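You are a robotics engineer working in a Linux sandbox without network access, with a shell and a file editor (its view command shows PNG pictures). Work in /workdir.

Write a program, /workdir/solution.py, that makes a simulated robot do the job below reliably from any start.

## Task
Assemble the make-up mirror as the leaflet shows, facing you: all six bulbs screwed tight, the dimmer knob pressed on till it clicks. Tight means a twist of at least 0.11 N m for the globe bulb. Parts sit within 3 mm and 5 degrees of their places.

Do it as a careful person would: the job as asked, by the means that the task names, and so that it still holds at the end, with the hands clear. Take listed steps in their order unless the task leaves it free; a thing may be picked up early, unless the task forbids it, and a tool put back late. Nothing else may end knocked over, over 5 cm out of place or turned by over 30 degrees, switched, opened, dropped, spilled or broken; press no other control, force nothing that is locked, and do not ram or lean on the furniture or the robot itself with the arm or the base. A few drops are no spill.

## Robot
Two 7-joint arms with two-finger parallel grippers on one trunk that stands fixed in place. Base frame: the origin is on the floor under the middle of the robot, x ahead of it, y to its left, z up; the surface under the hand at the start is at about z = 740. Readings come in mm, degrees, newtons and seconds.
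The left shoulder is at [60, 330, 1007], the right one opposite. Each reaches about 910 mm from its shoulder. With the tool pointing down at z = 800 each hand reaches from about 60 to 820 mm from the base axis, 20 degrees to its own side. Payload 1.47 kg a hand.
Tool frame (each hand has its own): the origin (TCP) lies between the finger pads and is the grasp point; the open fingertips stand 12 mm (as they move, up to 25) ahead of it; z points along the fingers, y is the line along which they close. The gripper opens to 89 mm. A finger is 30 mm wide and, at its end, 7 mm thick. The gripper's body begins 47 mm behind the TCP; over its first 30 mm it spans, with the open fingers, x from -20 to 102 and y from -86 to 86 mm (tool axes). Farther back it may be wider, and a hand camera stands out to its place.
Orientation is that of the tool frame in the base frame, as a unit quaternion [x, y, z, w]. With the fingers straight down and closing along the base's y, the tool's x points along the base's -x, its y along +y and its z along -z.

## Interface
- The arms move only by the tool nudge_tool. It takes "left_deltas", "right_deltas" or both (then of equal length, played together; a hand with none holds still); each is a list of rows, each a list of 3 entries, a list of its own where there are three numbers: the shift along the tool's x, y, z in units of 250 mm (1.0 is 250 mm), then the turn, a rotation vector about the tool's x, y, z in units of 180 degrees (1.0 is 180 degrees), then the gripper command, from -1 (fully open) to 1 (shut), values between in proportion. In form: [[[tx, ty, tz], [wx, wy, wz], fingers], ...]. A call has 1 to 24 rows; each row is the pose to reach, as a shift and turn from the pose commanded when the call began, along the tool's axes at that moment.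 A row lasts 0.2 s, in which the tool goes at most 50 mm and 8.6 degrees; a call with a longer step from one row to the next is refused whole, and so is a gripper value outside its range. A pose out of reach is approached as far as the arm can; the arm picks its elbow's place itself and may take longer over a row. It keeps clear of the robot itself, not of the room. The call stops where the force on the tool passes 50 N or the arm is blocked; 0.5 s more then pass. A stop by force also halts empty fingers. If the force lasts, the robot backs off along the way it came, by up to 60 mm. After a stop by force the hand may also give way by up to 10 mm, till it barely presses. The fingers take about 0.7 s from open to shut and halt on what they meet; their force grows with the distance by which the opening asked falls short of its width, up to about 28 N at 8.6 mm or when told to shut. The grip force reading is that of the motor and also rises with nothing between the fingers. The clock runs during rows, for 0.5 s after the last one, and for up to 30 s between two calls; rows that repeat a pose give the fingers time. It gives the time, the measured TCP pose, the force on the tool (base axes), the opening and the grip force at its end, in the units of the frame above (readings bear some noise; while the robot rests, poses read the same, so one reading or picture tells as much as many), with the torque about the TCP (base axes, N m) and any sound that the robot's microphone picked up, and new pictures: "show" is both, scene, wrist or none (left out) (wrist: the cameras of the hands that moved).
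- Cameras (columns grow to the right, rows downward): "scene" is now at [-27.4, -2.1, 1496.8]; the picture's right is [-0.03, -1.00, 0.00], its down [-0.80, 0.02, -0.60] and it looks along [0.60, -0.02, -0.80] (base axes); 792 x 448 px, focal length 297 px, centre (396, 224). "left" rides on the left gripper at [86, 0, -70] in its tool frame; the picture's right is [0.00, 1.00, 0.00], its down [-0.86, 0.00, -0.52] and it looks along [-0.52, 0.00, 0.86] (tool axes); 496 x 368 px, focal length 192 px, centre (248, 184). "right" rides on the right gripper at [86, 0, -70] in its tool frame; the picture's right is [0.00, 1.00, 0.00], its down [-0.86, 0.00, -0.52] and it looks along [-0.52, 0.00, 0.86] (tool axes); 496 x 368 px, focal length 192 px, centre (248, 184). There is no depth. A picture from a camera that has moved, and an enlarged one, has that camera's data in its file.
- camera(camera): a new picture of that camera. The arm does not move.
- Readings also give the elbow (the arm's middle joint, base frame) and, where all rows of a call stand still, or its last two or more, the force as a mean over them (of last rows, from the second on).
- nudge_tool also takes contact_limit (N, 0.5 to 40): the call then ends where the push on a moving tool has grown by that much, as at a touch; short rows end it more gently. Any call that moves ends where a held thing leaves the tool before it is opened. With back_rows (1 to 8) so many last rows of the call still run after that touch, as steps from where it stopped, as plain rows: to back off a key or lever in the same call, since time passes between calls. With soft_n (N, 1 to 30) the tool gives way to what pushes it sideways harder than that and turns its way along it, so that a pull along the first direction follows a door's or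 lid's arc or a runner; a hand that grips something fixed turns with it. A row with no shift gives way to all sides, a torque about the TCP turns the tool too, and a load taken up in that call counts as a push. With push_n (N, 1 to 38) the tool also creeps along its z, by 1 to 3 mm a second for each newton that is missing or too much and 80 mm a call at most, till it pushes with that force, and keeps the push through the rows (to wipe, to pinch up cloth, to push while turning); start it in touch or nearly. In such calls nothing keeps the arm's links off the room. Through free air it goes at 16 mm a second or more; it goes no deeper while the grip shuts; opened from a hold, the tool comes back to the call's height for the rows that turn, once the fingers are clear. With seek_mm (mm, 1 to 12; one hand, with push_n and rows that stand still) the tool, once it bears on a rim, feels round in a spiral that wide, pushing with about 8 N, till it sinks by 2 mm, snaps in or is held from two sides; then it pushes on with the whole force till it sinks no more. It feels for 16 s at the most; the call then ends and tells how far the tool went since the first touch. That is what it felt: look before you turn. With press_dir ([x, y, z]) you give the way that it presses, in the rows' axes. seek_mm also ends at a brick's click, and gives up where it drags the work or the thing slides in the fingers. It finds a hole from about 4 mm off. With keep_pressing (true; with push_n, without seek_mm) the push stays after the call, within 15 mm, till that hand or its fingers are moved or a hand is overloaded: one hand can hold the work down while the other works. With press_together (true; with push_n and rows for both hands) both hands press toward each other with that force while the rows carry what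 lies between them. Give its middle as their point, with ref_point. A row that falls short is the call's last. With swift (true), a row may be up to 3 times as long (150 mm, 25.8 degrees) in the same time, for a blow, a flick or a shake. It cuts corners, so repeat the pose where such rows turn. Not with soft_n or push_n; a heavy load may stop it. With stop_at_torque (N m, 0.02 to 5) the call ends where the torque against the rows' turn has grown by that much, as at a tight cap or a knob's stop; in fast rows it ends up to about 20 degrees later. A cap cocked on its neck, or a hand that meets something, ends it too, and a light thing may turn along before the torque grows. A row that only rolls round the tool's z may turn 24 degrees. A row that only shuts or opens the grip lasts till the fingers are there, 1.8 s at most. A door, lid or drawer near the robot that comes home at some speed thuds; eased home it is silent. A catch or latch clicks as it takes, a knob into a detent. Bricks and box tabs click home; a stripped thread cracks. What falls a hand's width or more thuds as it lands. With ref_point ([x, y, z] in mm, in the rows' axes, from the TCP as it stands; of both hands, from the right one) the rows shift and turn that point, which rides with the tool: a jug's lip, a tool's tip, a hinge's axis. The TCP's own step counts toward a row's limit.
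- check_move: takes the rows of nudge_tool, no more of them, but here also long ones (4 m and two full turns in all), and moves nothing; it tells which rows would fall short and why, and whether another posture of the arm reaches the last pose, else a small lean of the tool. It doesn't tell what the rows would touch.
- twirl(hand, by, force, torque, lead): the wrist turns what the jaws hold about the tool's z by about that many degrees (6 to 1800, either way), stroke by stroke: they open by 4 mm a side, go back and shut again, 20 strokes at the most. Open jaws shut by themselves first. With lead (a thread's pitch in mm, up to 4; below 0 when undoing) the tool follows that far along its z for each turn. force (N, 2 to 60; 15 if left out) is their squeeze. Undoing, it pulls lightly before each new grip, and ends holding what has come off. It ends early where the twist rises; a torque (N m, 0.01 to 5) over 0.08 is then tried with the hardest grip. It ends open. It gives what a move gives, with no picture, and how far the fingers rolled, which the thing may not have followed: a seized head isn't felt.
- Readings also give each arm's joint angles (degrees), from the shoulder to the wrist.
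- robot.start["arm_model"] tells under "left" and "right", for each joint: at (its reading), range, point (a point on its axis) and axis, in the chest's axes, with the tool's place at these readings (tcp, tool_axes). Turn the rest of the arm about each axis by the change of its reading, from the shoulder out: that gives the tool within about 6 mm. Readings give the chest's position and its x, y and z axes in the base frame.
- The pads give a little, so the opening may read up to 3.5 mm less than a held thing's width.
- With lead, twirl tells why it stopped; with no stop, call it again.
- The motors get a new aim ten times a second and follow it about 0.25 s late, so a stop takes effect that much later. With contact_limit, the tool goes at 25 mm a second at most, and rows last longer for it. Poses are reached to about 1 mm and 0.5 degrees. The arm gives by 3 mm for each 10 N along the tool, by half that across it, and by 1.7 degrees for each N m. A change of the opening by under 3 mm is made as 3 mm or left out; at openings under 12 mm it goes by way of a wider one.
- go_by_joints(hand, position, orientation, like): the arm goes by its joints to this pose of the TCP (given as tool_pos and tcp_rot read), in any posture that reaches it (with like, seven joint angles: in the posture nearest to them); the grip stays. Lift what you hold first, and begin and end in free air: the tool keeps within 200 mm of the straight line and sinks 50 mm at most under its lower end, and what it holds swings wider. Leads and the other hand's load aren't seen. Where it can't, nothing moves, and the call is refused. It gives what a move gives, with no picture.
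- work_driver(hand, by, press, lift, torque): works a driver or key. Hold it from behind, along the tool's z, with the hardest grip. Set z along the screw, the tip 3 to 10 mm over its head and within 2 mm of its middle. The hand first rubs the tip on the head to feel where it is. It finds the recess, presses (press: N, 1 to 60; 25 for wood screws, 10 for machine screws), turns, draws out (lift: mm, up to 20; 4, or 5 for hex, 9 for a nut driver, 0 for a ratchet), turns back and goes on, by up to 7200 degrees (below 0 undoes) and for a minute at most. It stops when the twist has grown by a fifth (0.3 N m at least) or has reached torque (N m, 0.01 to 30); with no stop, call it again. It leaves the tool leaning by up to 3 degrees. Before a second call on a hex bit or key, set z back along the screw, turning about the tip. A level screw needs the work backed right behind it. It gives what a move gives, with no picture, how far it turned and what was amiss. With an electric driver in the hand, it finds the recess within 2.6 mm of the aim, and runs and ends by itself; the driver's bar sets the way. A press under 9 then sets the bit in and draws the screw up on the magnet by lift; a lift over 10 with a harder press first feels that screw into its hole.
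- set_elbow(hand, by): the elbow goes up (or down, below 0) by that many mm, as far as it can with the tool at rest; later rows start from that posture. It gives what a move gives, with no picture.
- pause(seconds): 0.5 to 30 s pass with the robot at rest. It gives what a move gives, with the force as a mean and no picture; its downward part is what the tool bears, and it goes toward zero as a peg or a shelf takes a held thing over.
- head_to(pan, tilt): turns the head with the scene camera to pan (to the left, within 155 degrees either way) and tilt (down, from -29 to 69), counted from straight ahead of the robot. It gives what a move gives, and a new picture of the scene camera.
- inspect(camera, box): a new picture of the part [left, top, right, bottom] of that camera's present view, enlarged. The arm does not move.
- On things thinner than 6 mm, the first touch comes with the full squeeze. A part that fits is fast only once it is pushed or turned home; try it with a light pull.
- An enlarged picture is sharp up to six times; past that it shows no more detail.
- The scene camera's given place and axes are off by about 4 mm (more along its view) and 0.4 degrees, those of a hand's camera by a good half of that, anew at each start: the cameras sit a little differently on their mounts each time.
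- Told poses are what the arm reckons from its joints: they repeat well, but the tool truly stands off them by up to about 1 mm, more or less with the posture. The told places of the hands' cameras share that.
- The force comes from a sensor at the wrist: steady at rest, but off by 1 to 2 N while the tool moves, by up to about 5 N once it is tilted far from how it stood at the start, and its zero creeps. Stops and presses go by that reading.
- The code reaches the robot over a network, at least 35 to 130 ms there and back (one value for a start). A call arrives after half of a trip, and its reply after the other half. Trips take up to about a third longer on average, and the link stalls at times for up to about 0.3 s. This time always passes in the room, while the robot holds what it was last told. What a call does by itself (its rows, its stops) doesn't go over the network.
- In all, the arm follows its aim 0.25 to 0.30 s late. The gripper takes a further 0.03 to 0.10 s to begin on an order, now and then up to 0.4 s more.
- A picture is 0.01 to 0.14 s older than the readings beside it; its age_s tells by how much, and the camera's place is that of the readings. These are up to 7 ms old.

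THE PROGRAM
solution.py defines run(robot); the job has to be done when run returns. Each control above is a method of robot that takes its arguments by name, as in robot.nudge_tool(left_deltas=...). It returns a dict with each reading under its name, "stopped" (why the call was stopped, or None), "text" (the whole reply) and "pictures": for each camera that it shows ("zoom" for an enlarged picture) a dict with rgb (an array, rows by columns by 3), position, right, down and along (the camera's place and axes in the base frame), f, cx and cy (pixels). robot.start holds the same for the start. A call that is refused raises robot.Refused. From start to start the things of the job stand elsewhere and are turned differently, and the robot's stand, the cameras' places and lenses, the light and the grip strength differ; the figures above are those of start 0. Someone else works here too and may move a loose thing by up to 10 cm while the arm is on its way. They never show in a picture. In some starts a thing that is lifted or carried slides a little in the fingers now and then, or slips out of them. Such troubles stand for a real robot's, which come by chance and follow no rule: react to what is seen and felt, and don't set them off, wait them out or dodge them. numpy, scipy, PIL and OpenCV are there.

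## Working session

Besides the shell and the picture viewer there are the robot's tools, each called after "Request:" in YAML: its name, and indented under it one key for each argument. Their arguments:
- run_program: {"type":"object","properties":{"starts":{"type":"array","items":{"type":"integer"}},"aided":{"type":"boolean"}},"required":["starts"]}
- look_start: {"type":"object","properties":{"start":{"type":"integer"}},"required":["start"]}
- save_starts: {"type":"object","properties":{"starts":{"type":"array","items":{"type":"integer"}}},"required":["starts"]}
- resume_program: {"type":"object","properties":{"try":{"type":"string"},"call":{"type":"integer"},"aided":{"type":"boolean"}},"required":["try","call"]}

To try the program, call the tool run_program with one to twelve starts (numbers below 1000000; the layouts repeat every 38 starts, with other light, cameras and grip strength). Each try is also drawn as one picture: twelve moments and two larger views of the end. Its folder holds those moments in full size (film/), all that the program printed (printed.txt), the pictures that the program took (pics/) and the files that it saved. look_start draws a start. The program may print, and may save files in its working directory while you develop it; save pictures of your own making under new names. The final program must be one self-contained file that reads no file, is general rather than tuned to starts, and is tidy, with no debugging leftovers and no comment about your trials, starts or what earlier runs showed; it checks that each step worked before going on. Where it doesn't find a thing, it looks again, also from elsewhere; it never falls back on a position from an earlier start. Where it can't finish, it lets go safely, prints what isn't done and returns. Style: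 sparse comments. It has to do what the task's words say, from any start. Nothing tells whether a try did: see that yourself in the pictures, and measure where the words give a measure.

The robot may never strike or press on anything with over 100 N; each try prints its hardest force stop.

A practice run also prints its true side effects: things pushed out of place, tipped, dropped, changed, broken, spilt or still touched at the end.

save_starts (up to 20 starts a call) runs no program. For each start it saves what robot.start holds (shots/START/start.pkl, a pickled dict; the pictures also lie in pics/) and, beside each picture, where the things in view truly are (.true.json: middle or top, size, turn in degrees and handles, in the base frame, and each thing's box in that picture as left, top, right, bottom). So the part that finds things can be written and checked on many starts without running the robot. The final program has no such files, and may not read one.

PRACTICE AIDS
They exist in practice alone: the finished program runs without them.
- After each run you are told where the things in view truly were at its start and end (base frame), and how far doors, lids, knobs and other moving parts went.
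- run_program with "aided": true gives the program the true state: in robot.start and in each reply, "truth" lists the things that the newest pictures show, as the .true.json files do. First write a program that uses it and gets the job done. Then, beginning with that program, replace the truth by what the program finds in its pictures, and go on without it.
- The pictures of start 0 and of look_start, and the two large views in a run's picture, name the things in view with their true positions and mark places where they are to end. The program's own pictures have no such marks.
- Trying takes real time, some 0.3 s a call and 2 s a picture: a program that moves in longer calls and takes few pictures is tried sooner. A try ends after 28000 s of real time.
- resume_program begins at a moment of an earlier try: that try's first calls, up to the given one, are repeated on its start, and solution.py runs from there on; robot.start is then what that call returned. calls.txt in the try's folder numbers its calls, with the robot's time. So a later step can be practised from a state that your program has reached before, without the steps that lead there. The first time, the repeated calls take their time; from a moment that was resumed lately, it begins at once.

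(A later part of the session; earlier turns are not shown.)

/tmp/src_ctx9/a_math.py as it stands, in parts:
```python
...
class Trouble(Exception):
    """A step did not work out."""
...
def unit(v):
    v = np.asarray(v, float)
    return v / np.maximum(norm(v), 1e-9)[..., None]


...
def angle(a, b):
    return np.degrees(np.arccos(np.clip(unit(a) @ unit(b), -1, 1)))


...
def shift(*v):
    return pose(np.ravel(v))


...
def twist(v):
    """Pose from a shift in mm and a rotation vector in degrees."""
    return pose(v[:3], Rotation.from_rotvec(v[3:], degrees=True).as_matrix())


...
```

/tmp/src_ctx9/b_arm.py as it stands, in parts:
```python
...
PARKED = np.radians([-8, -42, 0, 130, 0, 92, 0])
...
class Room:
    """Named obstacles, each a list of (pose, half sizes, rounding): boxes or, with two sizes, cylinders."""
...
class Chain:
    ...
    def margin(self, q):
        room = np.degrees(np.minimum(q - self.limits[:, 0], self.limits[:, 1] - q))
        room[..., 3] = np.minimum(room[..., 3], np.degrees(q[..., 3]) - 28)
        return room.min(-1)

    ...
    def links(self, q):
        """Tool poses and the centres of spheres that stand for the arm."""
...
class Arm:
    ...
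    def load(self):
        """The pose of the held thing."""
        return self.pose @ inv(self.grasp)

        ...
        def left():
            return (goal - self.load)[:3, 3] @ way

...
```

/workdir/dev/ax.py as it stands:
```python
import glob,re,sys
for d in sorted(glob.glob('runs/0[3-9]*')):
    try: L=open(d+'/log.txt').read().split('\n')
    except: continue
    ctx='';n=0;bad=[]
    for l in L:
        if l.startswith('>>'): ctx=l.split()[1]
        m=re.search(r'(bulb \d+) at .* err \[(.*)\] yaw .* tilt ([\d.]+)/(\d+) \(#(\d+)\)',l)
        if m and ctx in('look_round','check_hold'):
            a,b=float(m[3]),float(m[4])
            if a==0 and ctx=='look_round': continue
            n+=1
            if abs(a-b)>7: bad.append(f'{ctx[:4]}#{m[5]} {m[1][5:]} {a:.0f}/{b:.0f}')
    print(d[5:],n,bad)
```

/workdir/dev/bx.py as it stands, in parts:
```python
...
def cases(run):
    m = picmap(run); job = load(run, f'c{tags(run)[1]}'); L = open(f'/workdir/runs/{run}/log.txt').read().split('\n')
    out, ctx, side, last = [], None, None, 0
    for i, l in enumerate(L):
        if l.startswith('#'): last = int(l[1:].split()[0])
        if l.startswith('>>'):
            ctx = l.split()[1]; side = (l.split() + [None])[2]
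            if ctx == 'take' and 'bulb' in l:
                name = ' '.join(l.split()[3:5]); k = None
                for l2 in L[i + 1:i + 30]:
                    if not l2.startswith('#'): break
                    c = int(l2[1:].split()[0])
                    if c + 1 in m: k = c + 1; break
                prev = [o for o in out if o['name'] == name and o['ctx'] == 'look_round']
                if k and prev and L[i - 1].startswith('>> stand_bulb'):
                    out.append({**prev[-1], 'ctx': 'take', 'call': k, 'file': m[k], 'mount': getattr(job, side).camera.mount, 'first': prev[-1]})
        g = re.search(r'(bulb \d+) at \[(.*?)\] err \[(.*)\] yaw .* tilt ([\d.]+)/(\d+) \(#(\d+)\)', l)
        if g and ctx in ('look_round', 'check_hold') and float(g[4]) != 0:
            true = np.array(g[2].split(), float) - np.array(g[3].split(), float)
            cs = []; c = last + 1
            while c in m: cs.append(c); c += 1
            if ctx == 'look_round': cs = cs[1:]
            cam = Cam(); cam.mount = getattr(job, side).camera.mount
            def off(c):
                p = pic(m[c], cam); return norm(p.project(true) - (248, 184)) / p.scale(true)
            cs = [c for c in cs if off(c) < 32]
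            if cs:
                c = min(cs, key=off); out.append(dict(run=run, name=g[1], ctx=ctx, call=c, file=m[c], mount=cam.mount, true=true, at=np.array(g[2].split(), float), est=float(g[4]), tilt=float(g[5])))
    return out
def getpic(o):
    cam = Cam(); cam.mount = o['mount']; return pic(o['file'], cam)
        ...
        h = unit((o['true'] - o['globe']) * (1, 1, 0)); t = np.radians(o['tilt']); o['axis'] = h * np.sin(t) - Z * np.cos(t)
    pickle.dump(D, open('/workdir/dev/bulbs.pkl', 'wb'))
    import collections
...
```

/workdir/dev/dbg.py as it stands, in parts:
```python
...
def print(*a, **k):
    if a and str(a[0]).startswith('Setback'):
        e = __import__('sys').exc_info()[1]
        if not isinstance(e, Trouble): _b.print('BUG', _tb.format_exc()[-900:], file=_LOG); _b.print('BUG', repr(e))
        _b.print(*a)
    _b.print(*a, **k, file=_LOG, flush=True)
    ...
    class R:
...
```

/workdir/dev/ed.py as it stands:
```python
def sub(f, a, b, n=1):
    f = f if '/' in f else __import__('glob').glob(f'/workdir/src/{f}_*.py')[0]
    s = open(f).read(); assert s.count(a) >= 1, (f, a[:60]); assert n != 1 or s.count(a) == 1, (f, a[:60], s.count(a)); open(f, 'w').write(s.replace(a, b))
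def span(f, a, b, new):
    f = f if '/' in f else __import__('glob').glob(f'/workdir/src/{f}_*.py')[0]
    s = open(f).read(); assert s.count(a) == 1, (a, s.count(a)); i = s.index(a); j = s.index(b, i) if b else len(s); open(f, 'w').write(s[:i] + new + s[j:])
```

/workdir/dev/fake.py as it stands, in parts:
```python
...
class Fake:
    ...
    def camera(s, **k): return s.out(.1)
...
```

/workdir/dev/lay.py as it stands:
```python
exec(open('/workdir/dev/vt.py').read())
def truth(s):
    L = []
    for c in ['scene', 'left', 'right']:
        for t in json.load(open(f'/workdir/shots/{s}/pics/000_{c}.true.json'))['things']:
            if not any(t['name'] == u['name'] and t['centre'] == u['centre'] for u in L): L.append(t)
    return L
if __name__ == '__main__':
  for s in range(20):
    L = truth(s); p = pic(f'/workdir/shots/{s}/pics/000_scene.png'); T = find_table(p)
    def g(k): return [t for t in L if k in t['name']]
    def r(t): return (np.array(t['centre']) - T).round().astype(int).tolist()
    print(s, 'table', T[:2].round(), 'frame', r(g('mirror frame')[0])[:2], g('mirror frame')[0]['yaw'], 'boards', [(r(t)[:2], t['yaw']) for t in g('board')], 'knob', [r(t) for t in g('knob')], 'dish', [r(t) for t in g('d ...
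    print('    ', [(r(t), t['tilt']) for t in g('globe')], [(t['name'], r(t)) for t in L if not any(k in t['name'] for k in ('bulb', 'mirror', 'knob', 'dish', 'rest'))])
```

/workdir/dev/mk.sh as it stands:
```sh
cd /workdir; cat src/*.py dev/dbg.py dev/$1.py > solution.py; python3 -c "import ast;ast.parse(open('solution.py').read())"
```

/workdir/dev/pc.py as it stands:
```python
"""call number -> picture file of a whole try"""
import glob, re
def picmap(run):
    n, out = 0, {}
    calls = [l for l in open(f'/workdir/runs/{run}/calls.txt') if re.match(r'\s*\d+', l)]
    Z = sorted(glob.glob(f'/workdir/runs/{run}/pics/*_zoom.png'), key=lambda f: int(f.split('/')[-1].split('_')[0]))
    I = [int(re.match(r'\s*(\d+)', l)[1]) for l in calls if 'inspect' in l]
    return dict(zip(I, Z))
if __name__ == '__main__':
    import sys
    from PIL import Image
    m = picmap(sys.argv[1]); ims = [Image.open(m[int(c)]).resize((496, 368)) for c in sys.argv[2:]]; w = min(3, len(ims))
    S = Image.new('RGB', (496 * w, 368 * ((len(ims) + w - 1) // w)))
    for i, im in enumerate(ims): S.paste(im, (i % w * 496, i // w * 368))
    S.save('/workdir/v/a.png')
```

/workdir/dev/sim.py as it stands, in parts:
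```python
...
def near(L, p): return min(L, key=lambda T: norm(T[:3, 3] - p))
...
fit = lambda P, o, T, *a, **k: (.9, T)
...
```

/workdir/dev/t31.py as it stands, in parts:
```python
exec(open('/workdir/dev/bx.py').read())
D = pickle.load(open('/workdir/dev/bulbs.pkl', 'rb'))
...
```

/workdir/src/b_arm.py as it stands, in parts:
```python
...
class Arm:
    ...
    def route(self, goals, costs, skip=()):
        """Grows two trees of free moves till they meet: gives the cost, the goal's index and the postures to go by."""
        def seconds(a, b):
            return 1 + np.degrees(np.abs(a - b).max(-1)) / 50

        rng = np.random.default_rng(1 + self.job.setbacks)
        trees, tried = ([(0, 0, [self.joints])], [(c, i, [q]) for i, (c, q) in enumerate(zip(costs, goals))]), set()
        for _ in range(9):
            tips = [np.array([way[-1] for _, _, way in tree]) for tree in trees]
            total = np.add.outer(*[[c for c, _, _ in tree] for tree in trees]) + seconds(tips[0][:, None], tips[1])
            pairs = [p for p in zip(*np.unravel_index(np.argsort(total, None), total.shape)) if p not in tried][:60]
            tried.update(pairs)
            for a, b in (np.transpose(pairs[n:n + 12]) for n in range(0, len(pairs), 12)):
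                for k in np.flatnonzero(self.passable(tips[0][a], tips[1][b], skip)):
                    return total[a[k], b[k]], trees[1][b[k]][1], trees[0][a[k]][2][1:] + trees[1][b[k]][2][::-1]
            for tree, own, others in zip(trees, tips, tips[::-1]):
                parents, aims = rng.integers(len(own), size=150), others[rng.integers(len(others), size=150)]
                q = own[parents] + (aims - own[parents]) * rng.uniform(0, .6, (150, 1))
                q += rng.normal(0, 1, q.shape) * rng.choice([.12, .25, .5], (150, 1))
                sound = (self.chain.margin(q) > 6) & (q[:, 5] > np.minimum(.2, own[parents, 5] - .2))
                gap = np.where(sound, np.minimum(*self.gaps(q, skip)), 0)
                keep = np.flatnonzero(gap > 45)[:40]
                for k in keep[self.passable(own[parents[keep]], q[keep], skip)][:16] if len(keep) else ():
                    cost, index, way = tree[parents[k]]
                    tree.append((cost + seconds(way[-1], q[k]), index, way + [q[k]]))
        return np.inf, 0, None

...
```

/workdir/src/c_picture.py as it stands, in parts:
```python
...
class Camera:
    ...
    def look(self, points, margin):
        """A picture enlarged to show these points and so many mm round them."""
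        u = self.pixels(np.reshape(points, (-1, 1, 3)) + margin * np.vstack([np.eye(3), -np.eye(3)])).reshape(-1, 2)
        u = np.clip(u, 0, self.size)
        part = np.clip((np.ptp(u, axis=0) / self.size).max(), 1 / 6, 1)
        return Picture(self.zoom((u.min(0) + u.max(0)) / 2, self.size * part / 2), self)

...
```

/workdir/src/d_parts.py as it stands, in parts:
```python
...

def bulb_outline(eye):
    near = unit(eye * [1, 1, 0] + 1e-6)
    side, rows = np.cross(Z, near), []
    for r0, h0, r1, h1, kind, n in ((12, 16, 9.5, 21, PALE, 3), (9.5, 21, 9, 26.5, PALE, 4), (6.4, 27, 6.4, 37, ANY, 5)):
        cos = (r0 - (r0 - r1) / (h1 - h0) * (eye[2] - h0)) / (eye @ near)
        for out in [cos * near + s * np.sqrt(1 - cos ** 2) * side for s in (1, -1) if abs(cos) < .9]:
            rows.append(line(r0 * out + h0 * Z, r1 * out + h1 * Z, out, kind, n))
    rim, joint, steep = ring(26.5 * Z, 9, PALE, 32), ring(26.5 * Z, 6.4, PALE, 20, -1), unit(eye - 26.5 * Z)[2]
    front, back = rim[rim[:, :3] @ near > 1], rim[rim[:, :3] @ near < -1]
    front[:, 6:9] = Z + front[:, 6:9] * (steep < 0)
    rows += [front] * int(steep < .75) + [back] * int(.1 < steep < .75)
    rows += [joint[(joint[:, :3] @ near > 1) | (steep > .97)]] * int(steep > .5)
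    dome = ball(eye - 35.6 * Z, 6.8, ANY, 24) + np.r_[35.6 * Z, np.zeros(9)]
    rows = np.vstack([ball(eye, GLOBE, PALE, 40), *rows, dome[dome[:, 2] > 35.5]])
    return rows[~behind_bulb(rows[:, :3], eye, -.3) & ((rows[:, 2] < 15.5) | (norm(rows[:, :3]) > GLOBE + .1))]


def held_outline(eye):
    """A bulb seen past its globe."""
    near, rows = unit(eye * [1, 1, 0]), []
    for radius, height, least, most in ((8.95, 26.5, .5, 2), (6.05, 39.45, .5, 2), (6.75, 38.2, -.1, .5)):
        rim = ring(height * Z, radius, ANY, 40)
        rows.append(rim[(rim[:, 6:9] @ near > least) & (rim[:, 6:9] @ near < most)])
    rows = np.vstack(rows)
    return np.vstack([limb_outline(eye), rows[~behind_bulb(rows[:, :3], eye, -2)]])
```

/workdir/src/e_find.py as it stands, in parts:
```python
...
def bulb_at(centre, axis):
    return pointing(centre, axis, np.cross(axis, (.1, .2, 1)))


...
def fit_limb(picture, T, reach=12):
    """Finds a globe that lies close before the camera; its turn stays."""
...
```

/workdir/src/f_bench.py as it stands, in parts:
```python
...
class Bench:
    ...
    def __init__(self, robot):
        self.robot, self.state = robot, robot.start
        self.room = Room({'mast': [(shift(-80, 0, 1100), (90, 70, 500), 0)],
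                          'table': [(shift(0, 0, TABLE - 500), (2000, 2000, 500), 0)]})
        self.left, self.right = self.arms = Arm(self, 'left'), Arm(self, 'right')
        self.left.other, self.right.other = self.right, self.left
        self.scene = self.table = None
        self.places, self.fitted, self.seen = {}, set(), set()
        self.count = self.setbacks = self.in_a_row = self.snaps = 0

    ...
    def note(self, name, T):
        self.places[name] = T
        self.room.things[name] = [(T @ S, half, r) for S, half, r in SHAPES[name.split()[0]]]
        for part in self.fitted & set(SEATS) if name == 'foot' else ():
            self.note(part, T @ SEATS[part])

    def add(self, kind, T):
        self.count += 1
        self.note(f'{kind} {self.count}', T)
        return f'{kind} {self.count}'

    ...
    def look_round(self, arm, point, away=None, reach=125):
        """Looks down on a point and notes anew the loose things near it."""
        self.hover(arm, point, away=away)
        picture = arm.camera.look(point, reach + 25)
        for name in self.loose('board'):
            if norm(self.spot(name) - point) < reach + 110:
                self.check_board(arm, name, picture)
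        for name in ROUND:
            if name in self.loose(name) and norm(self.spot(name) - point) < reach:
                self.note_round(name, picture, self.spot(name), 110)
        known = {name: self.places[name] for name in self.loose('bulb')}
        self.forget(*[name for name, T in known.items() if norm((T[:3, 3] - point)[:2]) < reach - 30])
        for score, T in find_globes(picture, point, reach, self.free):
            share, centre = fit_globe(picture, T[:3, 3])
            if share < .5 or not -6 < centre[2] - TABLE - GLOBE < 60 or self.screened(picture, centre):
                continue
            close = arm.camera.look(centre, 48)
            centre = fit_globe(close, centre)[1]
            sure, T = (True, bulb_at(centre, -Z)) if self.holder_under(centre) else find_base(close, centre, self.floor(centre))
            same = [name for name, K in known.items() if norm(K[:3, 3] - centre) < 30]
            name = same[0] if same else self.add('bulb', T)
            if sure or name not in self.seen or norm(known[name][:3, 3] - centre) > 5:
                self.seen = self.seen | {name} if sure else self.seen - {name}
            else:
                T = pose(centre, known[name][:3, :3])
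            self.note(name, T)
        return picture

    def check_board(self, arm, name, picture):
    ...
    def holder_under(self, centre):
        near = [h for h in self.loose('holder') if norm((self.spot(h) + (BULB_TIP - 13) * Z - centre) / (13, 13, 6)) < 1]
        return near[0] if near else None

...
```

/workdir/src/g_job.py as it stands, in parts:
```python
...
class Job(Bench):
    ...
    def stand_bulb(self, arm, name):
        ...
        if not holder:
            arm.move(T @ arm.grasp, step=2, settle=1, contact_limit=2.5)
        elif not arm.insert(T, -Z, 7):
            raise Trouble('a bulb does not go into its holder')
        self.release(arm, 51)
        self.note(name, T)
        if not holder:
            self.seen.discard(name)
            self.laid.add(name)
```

```bash
cd /workdir && python3 - <<'E'
exec(open('dev/ed.py').read())
span('f', "            if sure or name not in self.seen or", "        return picture\n", '''            self.note(name, known[name] if name in self.seen and not sure else T)
            self.seen |= {name} if sure else set()
''')
sub('g', '''            self.laid.add(name)''', '''            return self.laid.add(name)
        share, B = fit_limb(arm.camera.look(T[:3, 3], 48), T)
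        if share < .45 or not self.holder_under(B[:3, 3]):
            raise Trouble('a bulb does not stay in its holder')''')
sub('b', '''                sound = (self.chain.margin(q) > 6) & (q[:, 5] > np.minimum(.2, own[parents, 5] - .2))
''', '''                sound = (self.chain.margin(q) > 6) & (q[:, 5] > np.minimum(.2, own[parents, 5] - .2))
                sound &= self.chain.links(q)[1][:, 4:6, 0].min(1) > -160
''')
E
sed -n 70,125p dev/sim.py | cut -c1-220
cat > dev/t32.py <<'E'
exec(open('/workdir/dev/bx.py').read())
D = pickle.load(open('/workdir/dev/bulbs.pkl', 'rb'))
new = bulb_outline
s = open('/tmp/src_ctx9/d_parts.py').read(); exec(s[s.index('def bulb_outline'):s.index('def held_outline')]); old = bulb_outline
rng = np.random.default_rng(0); R = {'old': [], 'new': []}
for o in [o for o in D if o['ctx'] == 'check_hold'][::2]:
    p = getpic(o)
    if o['share'] < .5: continue
    for k, f in (('old', old), ('new', new)):
        bulb_outline = f
        A = []
        for d in ((0, 0), (5, 0), (-5, 0), (0, 5), (0, -5)):
            a = o['axis'] if o['tilt'] > 20 else -Z
            T = fit([p], lambda eye: bulb_outline(eye) * (np.arange(12) < 9), bulb_at(o['globe'], a) @ twist((0, 0, 0, *d, 0)), (.2, .2, .2, 6, 6, 0), 2.5)[1]; A.append(T[:3, 2])
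        m = unit(np.median(A, 0)); R[k].append((abs(angle(m, -Z) - o['tilt']), np.mean([angle(a, m) for a in A])))
for k in R: print(k, len(R[k]), np.percentile(R[k], [50, 75, 90, 97], axis=0).T)
job = load('037_start92', 'c611'); print(job.left.chain.links(PARKED)[1][4:6], job.right.chain.links(PARKED)[1][4:6])
E
python3 dev/t32.py
```

```text
            if len(rows) > 1: s.audit(h, path[0])
        return s.out(.2 * len(rows) + .7)
    def go_by_joints(s, hand, position, orientation, like):
        a, like = s.q[hand], np.radians(like); T = s.ch[hand].forward(like[None])[0][0]
        q = s.ch[hand].solve(T, like[None] + W.rng.normal(0, .04, (1, 7))); s.q[hand] = q[0] if len(q) and np.abs(q[0] - like).max() < .3 else like; s.r['text'] = ''
        s.audit(hand, a + (s.q[hand] - a) * np.linspace(0, 1, 40)[:, None]); return s.out(1 + np.degrees(np.abs(a - like).max()) / 50)
    def head_to(s, **k): return {**s.out(1), 'pictures': {'scene': s.start['pictures']['scene']}}
class Picture(Picture):
    def __init__(s, shot, camera): s.camera, s.told, s.f, s.middle = camera, camera.carrier() @ camera.offset, 300, np.zeros(2)
Camera.look = Camera.overview = lambda s, *a: Picture(None, s)
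Bench.check_board = lambda *a: None
def near(L, p): return min(L, key=lambda T: norm(T[:3, 3] - p))
find_table = lambda p: W.table
find_cloth = lambda *a: W.cloth
find_leaflet = lambda *a: (.9, W.leaflet)
find_frame = lambda *a: (.9, W.frame)
find_foot = lambda *a: (.9, W.foot)
find_boards = lambda *a: [(.9, T) for T in W.boards]
holders_on = lambda p, T: min(W.holders, key=lambda H: norm(H[0] - T[:3, 3]))
find_round = lambda p, outline, *a: (.9, W.round['knob' if outline is knob_outline else 'dish'])
find_globes = lambda p, c, reach, free: [(.9, shift(T[:3, 3])) for T in W.bulbs if norm((T[:3, 3] - c)[:2]) < reach]
fit_globe = lambda p, c: (.9, near(W.bulbs, c)[:3, 3])
bulb_axis = lambda views: (9, near(W.bulbs, views[0][1])[:3, 2])
fit_carried = fit_held = fit_limb = lambda p, T, *a: (.9, T)
fit_collar = lambda *a: (.9, 37)
fit_foot = lambda p, T: (.9, W.foot)
pointer_yaw = lambda p, T: pose(T[:3, 3], W.round['knob'][:3, :3]) if 'knob' in W.round else T
match = lambda p, o, poses, *a: (.9, poses[0] if o is mouth_outline else poses[len(poses) // 2])
fit = lambda P, o, T, *a, **k: (.9, T)
def wrap_(cls, name, after):
    f = getattr(cls, name)
    def g(s, *a, **k):
        before = a[0].held; r = f(s, *a, **k); after(s, before, *a); return r
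    setattr(cls, name, g)
def taken(job, _, arm, name, *a):
    if name.startswith('bulb'): T = near(W.bulbs, arm.source[:3, 3]); W.bulbs = [B for B in W.bulbs if B is not T]
    W.round.pop(name, None); W.log.append(f'{arm.side[0]}{name[0].upper()}' + (f'{a[1]:.0f}' if name == 'foot' else ''))
def put(job, name, arm, *a):
    T = job.places[name]
    if name.startswith('bulb'):
        lay = not job.holder_under(T[:3, 3]); W.bulbs.append(turn(Z, W.rng.normal(0, 30) * lay, T[:3, 3]) @ T); W.log.append('lay' if lay else '|')
    if name == 'foot': W.foot = T
wrap_(Bench, 'take', taken); wrap_(Bench, 'release', put)
def back(job, name, arm):
    if name.startswith('bulb'): W.bulbs.append(arm.source)
    elif name in ROUND: W.round[name] = arm.source
wrap_(Job, 'set_down', back)
_plan = Arm.plan
def plan(s, options, skip=(), width=None):
    try: return _plan(s, options, skip, width)
    except Cramped:
        O = sorted([o for o in options if np.isfinite(o[0])], key=lambda o: o[0]); st = dict(opts=len(O), ik=0, follow=0, margin=0, pace=0, arm=0, hand=0)
        for base, poses in O[:60:3]:
            rng = np.random.default_rng(0); q = s.chain.solve(poses[0], np.radians(rng.uniform([-110, -50, -150, 40, -170, -60, -170], [110, 90, 150, 150, 170, 150, 170], (48, 7)))); st['ik'] += len(q)
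            if not len(q): continue
            P, miss = s.chain.follow(q, between(poses, 30, 8)); ok = miss < .5; st['follow'] += ok.sum(); ok &= s.chain.margin(P).min(1) > 3; st['margin'] += ok.sum()
old 144 [[1.15 1.85 2.51 3.2 ]
 [1.71 3.01 4.   4.36]]
new 144 [[1.04 1.68 2.56 3.11]
 [1.41 2.74 3.83 4.09]]
[[-101.74  352.4  1259.93]
 [ -89.17  263.28 1259.92]] [[ -88.96 -263.95 1259.98]
 [-101.44 -353.08 1259.99]]
```

```bash
cd /workdir && python3 - <<'E'
exec(open('dev/ed.py').read())
sub('b', '''                sound &= self.chain.links(q)[1][:, 4:6, 0].min(1) > -160
''', '')
sub('f', '''        self.room = Room({'mast': [(shift(-80, 0, 1100), (90, 70, 500), 0)],
''', '''        self.room = Room({'mast': [(shift(-80, 0, 1100), (90, 70, 500), 0)],
                          'behind': [(shift(-768, 0, 1000), (500, 2000, 2000), 0)],
''')
sub('dev/sim.py', "bulb_axis = lambda views: (9, near(W.bulbs, views[0][1])[:3, 2])", "find_base = lambda p, c, floor: (True, near(W.bulbs, c))")
E
cat dev/sims.sh; sh dev/sims.sh 19 7 2>&1 | cut -c1-400
```

```text
# usage: sims.sh seeds...  (two at a time)
cd /workdir; echo "$@" | tr ' ' '\n' | xargs -P 2 -n 1 python3 dev/sim.py 2>&1 | cut -c1-330 | grep -v '^ *$' | awk '{k=$0; sub(/\([0-9]+ /,"(",k)} k!=p && k!=pp {print} {pp=p; p=k}'
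7 [278.  32.] foot [598.  12.] t=1025 cpu=49 rF34 rK lD rB| rB| rB| lB| lB| lB| rB k5:135 rB k3:300 rB k1:300 lB k4:135 lB k2:300 lB k0:300 lean lean OK
19 [224.  35.] foot [539.  15.] t=1062 cpu=52 lB| lF34 rK lD rB| rB| rB| lB| lB lay lB| lB k4:135 lB k2:300 lB k0:300 rB k5:135 rB k3:300 rB k1:300 lean lean OK
```

```bash
cd /workdir && sh dev/mk.sh e16
```

```text
(no output)
```

Request:
run_program:
  starts: [19,121,130,117]
  aided: true

```text
start 19: the program ran to its end; ended at 1048 s after 737 calls; force stops 0; side effects: none; picture: runs/038_start19/film.png
truly, at the start (base frame, mm): mirror foot middle [577.0, 117.0, 767.0], turned -90.0 degrees; mirror frame middle [370.0, 42.0, 789.0], turned 1.0 degrees; ring dish middle [494.0, 367.0, 761.0], turned -151.0 degrees; dimmer knob middle [590.0, -182.0, 757.0], turned 82.0 degrees; globe bulb middle [369.0, 315.0, 760.0], turned 138.0 degrees; globe bulb middle [641.0, 261.0, 759.0], turned -20.0 degrees; globe bulb middle [556.0, 313.0, 764.0], turned 180.0 degrees; globe bulb middle [425.0, -178.0, 765.0], turned -166.0 degrees; globe bulb middle [521.0, -176.0, 767.0], turned -75.0 degrees; globe bulb middle [436.0, -260.0, 764.0], turned 97.0 degrees; frame rest middle [371.0, 38.0, 756.0], turned -89.0 degrees; grey bulb board middle [491.0, 325.0, 750.0], turned -96.0 degrees; black bulb board middle [507.0, -231.0, 750.0], turned -83.0 degrees
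truly, at the end (base frame, mm): mirror foot middle [539.0, 17.0, 767.0], turned -90.0 degrees; mirror frame middle [560.0, 17.0, 913.0], turned -90.0 degrees; ring dish middle [521.0, 77.0, 773.0], turned 139.0 degrees; dimmer knob middle [516.0, -49.0, 770.0], turned -92.0 degrees; globe bulb middle [527.0, 91.0, 944.0], turned -90.0 degrees; globe bulb middle [527.0, 91.0, 1034.0], turned 90.0 degrees; globe bulb middle [527.0, 91.0, 854.0], turned -90.0 degrees; globe bulb middle [526.0, -57.0, 854.0], turned -90.0 degrees; globe bulb middle [526.0, -57.0, 1034.0], turned -90.0 degrees; globe bulb middle [526.0, -57.0, 944.0], turned -90.0 degrees; grey bulb board middle [492.0, 328.0, 750.0], turned -96.0 degrees; black bulb board middle [506.0, -232.0, 750.0], turned -82.0 degrees
setbacks 0 fitted 10 tight 6 cpu 89

start 121: the program ran to its end; ended at 1111 s after 771 calls; force stops 0; side effects: none; picture: runs/038_start121/film.png
truly, at the start (base frame, mm): mirror foot middle [643.0, -3.0, 767.0], turned -106.0 degrees; mirror frame middle [428.0, 37.0, 789.0], turned 0.0 degrees; ring dish middle [557.0, 328.0, 761.0], turned 112.0 degrees; dimmer knob middle [492.0, -282.0, 757.0], turned -154.0 degrees; globe bulb middle [466.0, 347.0, 764.0], turned 68.0 degrees; globe bulb middle [354.0, 216.0, 756.0], turned 55.0 degrees; globe bulb middle [628.0, 248.0, 764.0], turned 52.0 degrees; globe bulb middle [425.0, -259.0, 761.0], turned -176.0 degrees; globe bulb middle [630.0, -266.0, 764.0], turned -42.0 degrees; globe bulb middle [546.0, -271.0, 764.0], turned -129.0 degrees; black bulb board middle [543.0, -227.0, 750.0], turned -86.0 degrees; frame rest middle [428.0, 33.0, 756.0], turned -90.0 degrees; grey bulb board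 middle [555.0, 306.0, 750.0], turned -94.0 degrees
truly, at the end (base frame, mm): mirror foot middle [597.0, 4.0, 767.0], turned -91.0 degrees; mirror frame middle [619.0, 4.0, 913.0], turned -91.0 degrees; ring dish middle [580.0, 64.0, 773.0], turned 81.0 degrees; dimmer knob middle [575.0, -62.0, 770.0], turned -90.0 degrees; globe bulb middle [585.0, 79.0, 944.0], turned 89.0 degrees; globe bulb middle [585.0, 79.0, 1034.0], turned 90.0 degrees; globe bulb middle [586.0, 79.0, 854.0], turned 89.0 degrees; globe bulb middle [584.0, -69.0, 854.0], turned 90.0 degrees; globe bulb middle [584.0, -69.0, 1034.0], turned -91.0 degrees; globe bulb middle [584.0, -69.0, 944.0], turned -90.0 degrees; grey bulb board middle [554.0, 308.0, 750.0], turned -93.0 degrees; black bulb board middle [541.0, -228.0, 750.0], turned -86.0 degrees
setbacks 0 fitted 10 tight 6 cpu 92

start 130: the program ran to its end; ended at 1090 s after 779 calls; force stops 0; side effects: none; picture: runs/038_start130/film.png
truly, at the start (base frame, mm): mirror foot middle [691.0, -126.0, 767.0], turned -7.0 degrees; mirror frame middle [406.0, -109.0, 789.0], turned 1.0 degrees; ring dish middle [565.0, 202.0, 761.0], turned 116.0 degrees; dimmer knob middle [569.0, -402.0, 757.0], turned 6.0 degrees; globe bulb middle [537.0, 100.0, 767.0], turned 93.0 degrees; globe bulb middle [414.0, 175.0, 756.0], turned -163.0 degrees; globe bulb middle [679.0, 64.0, 766.0], turned 134.0 degrees; globe bulb middle [480.0, -316.0, 764.0], turned 18.0 degrees; globe bulb middle [675.0, -363.0, 761.0], turned -55.0 degrees; globe bulb middle [637.0, -430.0, 765.0], turned 24.0 degrees; frame rest middle [406.0, -113.0, 756.0], turned -89.0 degrees; grey bulb board middle [555.0, 155.0, 750.0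], turned -90.0 degrees; black bulb board middle [555.0, -385.0, 750.0], turned -90.0 degrees
truly, at the end (base frame, mm): mirror foot middle [575.0, -90.0, 767.0], turned -90.0 degrees; mirror frame middle [596.0, -89.0, 913.0], turned -90.0 degrees; ring dish middle [556.0, -31.0, 773.0], turned 66.0 degrees; dimmer knob middle [553.0, -156.0, 770.0], turned -89.0 degrees; globe bulb middle [562.0, -15.0, 854.0], turned 90.0 degrees; globe bulb middle [562.0, -15.0, 944.0], turned -90.0 degrees; globe bulb middle [562.0, -15.0, 1034.0], turned -90.0 degrees; globe bulb middle [562.0, -163.0, 854.0], turned 90.0 degrees; globe bulb middle [562.0, -163.0, 1034.0], turned -90.0 degrees; globe bulb middle [562.0, -163.0, 944.0], turned 90.0 degrees; black bulb board middle [555.0, -386.0, 750.0], turned -90.0 degrees
Setback: the arm took another posture.
setbacks 1 fitted 10 tight 6 cpu 95

start 117: the program ran to its end; ended at 1024 s after 745 calls; force stops 0; side effects: none; picture: runs/038_start117/film.png
truly, at the start (base frame, mm): mirror foot middle [629.0, -211.0, 767.0], turned -16.0 degrees; mirror frame middle [385.0, -102.0, 789.0], turned -2.0 degrees; ring dish middle [535.0, 185.0, 761.0], turned -90.0 degrees; dimmer knob middle [574.0, -406.0, 757.0], turned 44.0 degrees; globe bulb middle [430.0, 125.0, 778.0], turned -90.0 degrees; globe bulb middle [446.0, 207.0, 764.0], turned 32.0 degrees; globe bulb middle [499.0, 30.0, 756.0], turned -8.0 degrees; globe bulb middle [420.0, -338.0, 764.0], turned -51.0 degrees; globe bulb middle [542.0, -319.0, 768.0], turned 87.0 degrees; globe bulb middle [337.0, -334.0, 756.0], turned 49.0 degrees; grey bulb board middle [505.0, 155.0, 750.0], turned -90.0 degrees; frame rest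 middle [385.0, -106.0, 756.0], turned -92.0 degrees; black bulb board middle [506.0, -386.0, 750.0], turned -84.0 degrees; bulb mirror leaflet middle [828.0, 185.0, 873.0], turned -75.0 degrees
truly, at the end (base frame, mm): mirror foot middle [556.0, -152.0, 767.0], turned -90.0 degrees; mirror frame middle [577.0, -152.0, 913.0], turned -90.0 degrees; ring dish middle [538.0, -92.0, 773.0], turned -81.0 degrees; dimmer knob middle [533.0, -218.0, 770.0], turned -90.0 degrees; globe bulb middle [543.0, -78.0, 944.0], turned -90.0 degrees; globe bulb middle [543.0, -78.0, 1034.0], turned -90.0 degrees; globe bulb middle [544.0, -78.0, 854.0], turned -90.0 degrees; globe bulb middle [543.0, -226.0, 854.0], turned 90.0 degrees; globe bulb middle [543.0, -226.0, 944.0], turned -90.0 degrees; globe bulb middle [543.0, -226.0, 1034.0], turned -90.0 degrees; black bulb board middle [503.0, -389.0, 750.0], turned -84.0 degrees
setbacks 0 fitted 10 tight 6 cpu 96
```

```bash
cd /workdir; for r in 038_start19 038_start121 038_start130 038_start117; do python3 dev/an.py $r 5 | cut -c1-200; done; python3 dev/ax.py | tail -4; grep -n -B8 -A8 "another posture" runs/038_start130/log.txt | grep go_b | cut -c1-190
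```

```text
===== 038_start19
  forces [(10.8, '#61'), (10.9, '#58'), (10.9, '#59')] off [(9, '#321'), (10, '#660'), (11, '#603')]
  knob ['F=[-3.8 -3.6 12.8]', 'F=[-4.5 -3.8 17.9]'] lean ['5.77', '1.61']
===== 038_start121
  forces [(10.9, '#63'), (11.1, '#62'), (11.3, '#64')] off [(11, '#340'), (14, '#149'), (20, '#491')]
  knob ['F=[-2.4 -2.6 12.4]', 'F=[-2.3 -3.7 17.4]'] lean ['4.27', '0.11']
===== 038_start130
      >> take right bulb 15
      #670 t=951.9 go_b R like=[-82 24 129 153 -131 83 37] off=3 p=[508.7 -124.1 1074.5] F=[0.5 -0.2 -0.5] op=48.3 q=[-79 26 126 153 -132 85 36] 
      #671 t=953.0 go_b R like=[-76 39 131 140 -122 87 43] off=1 p=[532.9 -142.2 1184.1] F=[0.7 -0.4 -0.4] op=48.3 q=[-75 39 130 140 -122 88 43] 
      #672 t=954.0 go_b R like=[-70 54 132 127 -112 90 49] off=3 p=[560.8 -197.5 1243.0] F=[0.6 -0.2 -0.6] op=48.3 q=[-72 51 133 126 -110 88 50] 
      #673 t=955.3 go_b R like=[-64 69 134 114 -102 94 55] off=9 p=[595.8 -262.3 1240.3] F=[0.6 -0.3 -0.4] op=48.3 q=[-71 61 132 114 -96 85 56] 
Setback: the arm took another posture.
  forces [(10.4, '#64'), (10.5, '#62'), (10.8, '#61')] off [(14, '#272'), (15, '#498'), (22, '#499')]
  knob ['F=[0.5 -0.8 11.9]', 'F=[0.5 -2.1 16.0]'] lean ['4.57', '0.37']
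===== 038_start117
  forces [(10.5, '#77'), (10.6, '#75'), (10.6, '#76')] off [(9, '#525'), (12, '#169'), (14, '#468')]
  knob ['F=[-0.3 -0.3 11.9]', 'F=[1.0 -1.4 17.4]'] lean ['2.36', '0.38']
038_start117 22 ['look#63 20 11/69']
038_start121 24 []
038_start130 24 []
038_start19 18 ['chec#227 18 88/76', 'chec#237 18 0/13', 'chec#261 19 95/88']
785-#670 t=951.9 go_b R like=[-82 24 129 153 -131 83 37] off=3 p=[508.7 -124.1 1074.5] F=[0.5 -0.2 -0.5] T=[-0.05 -0.09 0.05] op=48.3 q=[-79 26 126 153 -132 85 36] 
786-#671 t=953.0 go_b R like=[-76 39 131 140 -122 87 43] off=1 p=[532.9 -142.2 1184.1] F=[0.7 -0.4 -0.4] T=[-0.06 -0.06 0.03] op=48.3 q=[-75 39 130 140 -122 88 43] 
787-#672 t=954.0 go_b R like=[-70 54 132 127 -112 90 49] off=3 p=[560.8 -197.5 1243.0] F=[0.6 -0.2 -0.6] T=[-0.07 -0.06 0.01] op=48.3 q=[-72 51 133 126 -110 88 50] 
788-#673 t=955.3 go_b R like=[-64 69 134 114 -102 94 55] off=9 p=[595.8 -262.3 1240.3] F=[0.6 -0.3 -0.4] T=[-0.04 -0.01 0.05] op=48.3 q=[-71 61 132 114 -96 85 56] 
795-#674 t=956.5 go_b R like=[-69 49 117 106 -87 96 45] off=0 p=[610.5 -331.9 1152.5] F=[0.5 0.1 -0.5] T=[-0.07 0.03 -0.04] op=48.3 q=[-69 48 117 106 -87 96 45] 
796-#675 t=957.6 go_b R like=[-67 36 103 99 -79 107 33] off=1 p=[579.1 -422.1 1127.5] F=[0.2 -0.2 -0.5] T=[0.00 0.08 -0.03] op=48.3 q=[-67 37 103 99 -79 108 33] 
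797-#676 t=959.6 go_b R like=[-65 24 88 92 -71 118 21] off=4 p=[510.0 -495.9 1160.2] F=[-0.1 -0.2 -0.2] T=[0.05 0.07 -0.01] op=48.3 q=[-65 20 85 92 -68 115 20] 
798-#677 t=961.0 go_b R like=[-46 -1 57 105 -45 107 13] off=2 p=[443.6 -442.8 1114.5] F=[0.2 -0.4 -0.3] T=[0.10 0.11 -0.06] op=48.3 q=[-48 -1 58 105 -45 107 13] 
799-#678 t=962.2 go_b R like=[-27 -21 28 117 -23 100 7] off=1 p=[362.7 -414.0 1103.8] F=[0.1 -0.3 -0.3] T=[0.09 0.09 -0.03] op=48.3 q=[-28 -22 29 118 -22 99 6] 
```

View /workdir/runs/038_start19/film.png

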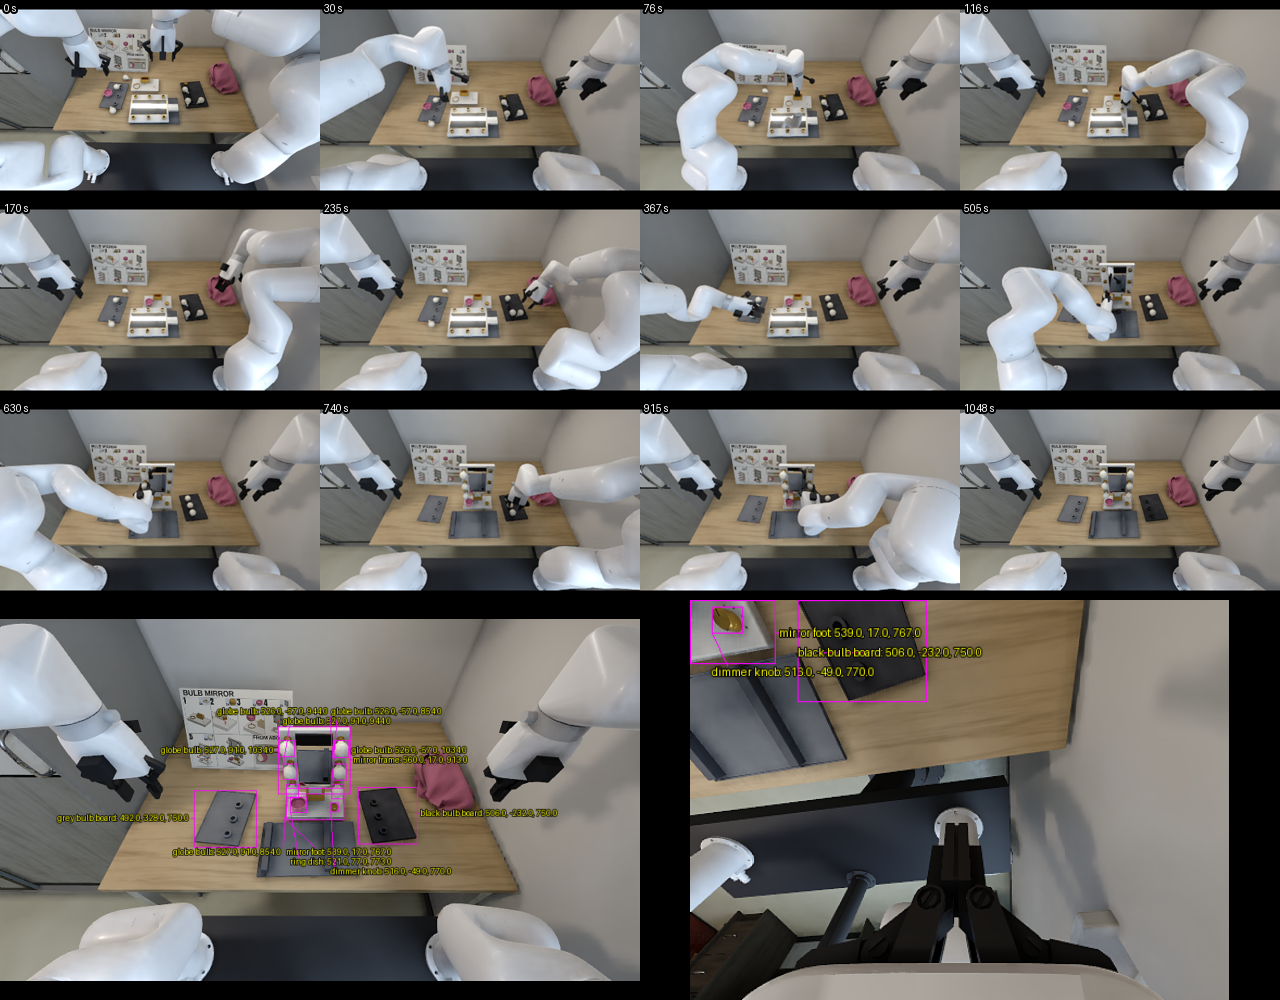

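```bash
cd /workdir && grep -n "bulb 18\|bulb 19" runs/038_start19/log.txt | cut -c1-150; grep -A22 "take right bulb 18" runs/038_start19/log.txt | grep -v go_b | cut -c1-130 | head -24; grep -n "bulb 20" runs/038_start117/log.txt | cut -c1-150; python3 dev/pc.py 038_start19 222 227 237 261; cp v/a.png v/b.png;  python3 dev/pc.py 038_start117 61 62 63
```

```text
56:    bulb 18 at [360.5 307.4 749.3] err [-8.5 -7.6 -10.7] yaw -26.6/138.0 tilt 0.0/92 (#49)
57:    bulb 19 at [646.7 273.1 749.3] err [5.7 12.1 -9.7] yaw -26.6/-20.0 tilt 0.0/88 (#49)
129:    bulb 18 at [360.5 307.4 749.3] err [-8.5 -7.6 -10.7] yaw -26.6/138.0 tilt 0.0/92 (#104)
269:    bulb 18 at [369.8 313.1 760.4] err [0.8 -1.9 0.4] yaw -50.9/138.0 tilt 91.8/92 (#217)
270:>> stand_bulb left bulb 18
271:>> take left bulb 18
283:    bulb 18 at [370.3 313.7 809.6] err [1.3 -1.3 2.6] yaw -51.4/75.0 tilt 88.4/76 (#227)
295:    bulb 18 at [474.8 295.6 838.9] err [1.8 -1.4 0.9] yaw -146.7/-51.0 tilt 0.1/13 (#237)
304:    bulb 19 at [642.7 261.8 759.8] err [1.7 0.8 0.8] yaw 159.0/-20.0 tilt 88.3/88 (#247)
305:>> stand_bulb left bulb 19
306:>> take left bulb 19
322:    bulb 19 at [641.2 259.9 812.1] err [1.2 -0.1 -0.9] yaw 159.6/-19.0 tilt 95.2/88 (#261)
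329:    bulb 19 at [536.4 290.9 838.9] err [1.4 0.9 1.9] yaw -176.5/35.0 tilt 2.8/8 (#266)
483:>> take left bulb 18
533:>> take left bulb 19
67:    bulb 20 at [535.7 166.3 780.2] err [89.7 -40.7 16.2] yaw 172.5/32.0 tilt 11.1/69 (#63)
```

View /workdir/v/a.png

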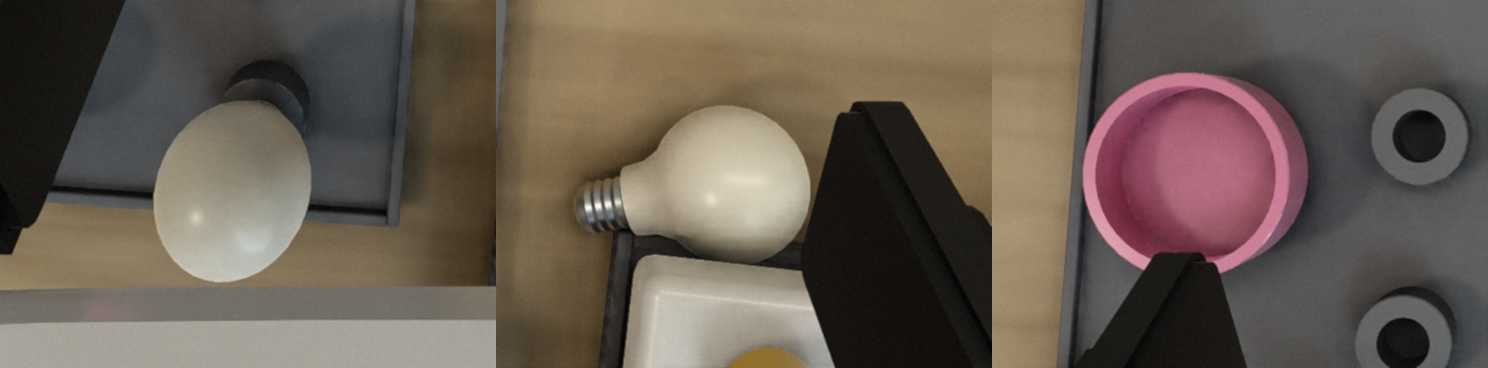

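```bash
cd /workdir && sed -n 270,302p runs/038_start19/log.txt | cut -c1-130; python3 dev/pc.py 038_start19 227 237 261 266
```

```text
>> stand_bulb left bulb 18
>> take left bulb 18
#218 t=289.1 go_b L like=[21 -28 -32 155 -4 60 -112] off=0 p=[327.4 347.6 875.6] F=[-0.2 -0.2 -0.2] T=[0.03 -0.03 0.00] op=88.8 q=
#219 t=290.4 go_b L like=[39 -35 -40 161 -31 56 -98] off=1 p=[328.3 339.5 856.0] F=[-0.4 -0.3 -0.2] T=[0.05 -0.06 -0.01] op=88.8 q
#220 t=291.7 go_b L like=[57 -43 -48 167 -59 52 -84] off=2 p=[343.9 291.4 843.7] F=[-0.1 -0.1 0.0] T=[0.00 -0.03 0.00] op=88.8 q=[
#221 t=292.7 nudg2 L  p=[343.2 293.6 842.9] F=[-0.2 -0.2 -0.1] T=[0.01 -0.04 0.00] op=50.7 q=[55 -42 -46 167 -58 50 -85] 
#223 t=293.6 nudg1 L  p=[350.1 300.1 805.3] F=[-0.2 -0.2 0.0] T=[0.03 -0.04 -0.01] op=50.7 q=[56 -30 -54 167 -64 38 -82] 
#224 t=295.8 nudg8 L contact_limit=5 p=[358.2 304.9 775.1] F=[-0.1 -0.4 1.0] T=[0.01 -0.06 0.00] op=51.2 q=[59 -16 -60 166 -68 25 
#225 t=297.2 nudg1 L  p=[358.0 304.9 775.1] F=[-0.2 -0.3 0.0] T=[0.04 -0.01 0.00] op=38.9 q=[59 -16 -60 166 -68 25 -78] 
   grasp [0.5 0.8 17.3] axis [-0.97 -0.00 0.23] tool [0.20 0.16 -0.97]
#226 t=298.9 nudg5 L  p=[357.5 305.3 829.7] F=[-0.1 -0.1 -0.4] T=[0.01 -0.03 -0.01] op=39.2 q=[55 -36 -51 166 -60 45 -86] 
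>> check_hold left
   grasp [1.6 0.0 21.6] axis [-0.96 -0.02 0.28]
    bulb 18 at [370.3 313.7 809.6] err [1.3 -1.3 2.6] yaw -51.4/75.0 tilt 88.4/76 (#227)
#228 t=300.8 go_b L like=[56 -28 -56 157 -54 59 -65] off=3 p=[353.2 388.0 831.8] F=[0.1 -0.5 -0.2] T=[0.07 -0.01 -0.02] op=39.2 q=
#229 t=302.0 go_b L like=[58 -20 -60 148 -47 74 -44] off=3 p=[330.2 452.5 856.6] F=[-0.1 -0.6 -0.4] T=[0.09 -0.02 -0.06] op=39.2 q
#230 t=303.2 go_b L like=[59 -12 -65 139 -40 88 -22] off=3 p=[302.3 491.2 900.5] F=[-0.3 -0.3 -0.6] T=[0.07 0.00 -0.07] op=39.2 q=
#231 t=304.4 go_b L like=[61 -3 -69 130 -33 103 -1] off=9 p=[277.4 501.1 957.2] F=[-0.6 -0.9 0.1] T=[0.11 -0.06 -0.17] op=39.2 q=[
#232 t=305.6 go_b L like=[62 5 -74 121 -26 117 20] off=4 p=[260.9 483.4 1019.9] F=[-0.3 -0.8 -0.4] T=[0.08 0.00 -0.12] op=39.2 q=[
#233 t=306.8 go_b L like=[64 13 -78 112 -19 132 41] off=1 p=[255.1 444.2 1081.5] F=[-0.4 -0.3 -0.5] T=[0.06 0.04 -0.08] op=39.2 q=
#234 t=308.9 go_b L like=[65 33 -73 103 -12 122 68] off=1 p=[346.2 393.7 1044.8] F=[-0.3 -0.7 -0.4] T=[0.08 0.01 -0.14] op=39.2 q=
#235 t=310.2 go_b L like=[67 52 -67 94 -6 112 95] off=1 p=[429.0 332.6 970.1] F=[-0.5 -0.8 0.0] T=[0.04 -0.06 -0.16] op=39.2 q=[67
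#236 t=311.5 go_b L like=[68 71 -61 85 1 102 123] off=1 p=[483.9 277.7 853.4] F=[-0.3 -0.8 0.0] T=[0.01 -0.04 -0.14] op=39.2 q=[68
>> check_hold left
   grasp [1.0 -0.1 22.1] axis [-0.96 -0.02 0.28]
    bulb 18 at [474.8 295.6 838.9] err [1.8 -1.4 0.9] yaw -146.7/-51.0 tilt 0.1/13 (#237)
#238 t=314.0 nudg4 L  p=[483.1 276.6 809.0] F=[-0.4 -0.8 0.1] T=[0.00 -0.04 -0.12] op=39.2 q=[66 74 -57 84 3 100 126] 
#239 t=315.4 nudg10 L contact_limit=2.5 p=[484.0 276.4 805.8] F=[-0.4 -0.8 0.6] T=[0.03 -0.05 -0.15] op=39.2 q=[66 74 -57 84 3 100
#240 t=316.7 nudg4 L push_n=5 p=[484.2 276.2 805.5] F=[-1.5 -1.4 5.0] T=[0.14 0.06 -0.12] op=39.2 q=[66 74 -57 83 3 100 126] 
#241 t=322.9 nudg2 L push_n=5 seek_mm=4 p=[486.0 276.3 794.4] F=[-0.8 -0.7 1.5] T=[0.00 -0.04 -0.12] op=39.2 q=[65 74 -56 83 4 99 
#242 t=323.9 nudg1 L  p=[486.1 276.3 794.4] F=[-0.5 -0.9 0.4] T=[0.00 -0.06 -0.15] op=50.7 q=[65 74 -56 83 4 99 127] 
#243 t=325.1 nudg3 L  p=[516.6 222.3 813.3] F=[-0.5 -0.9 0.0] T=[0.03 -0.04 -0.15] op=50.7 q=[58 79 -55 61 4 112 128] 
>> look_round left
```

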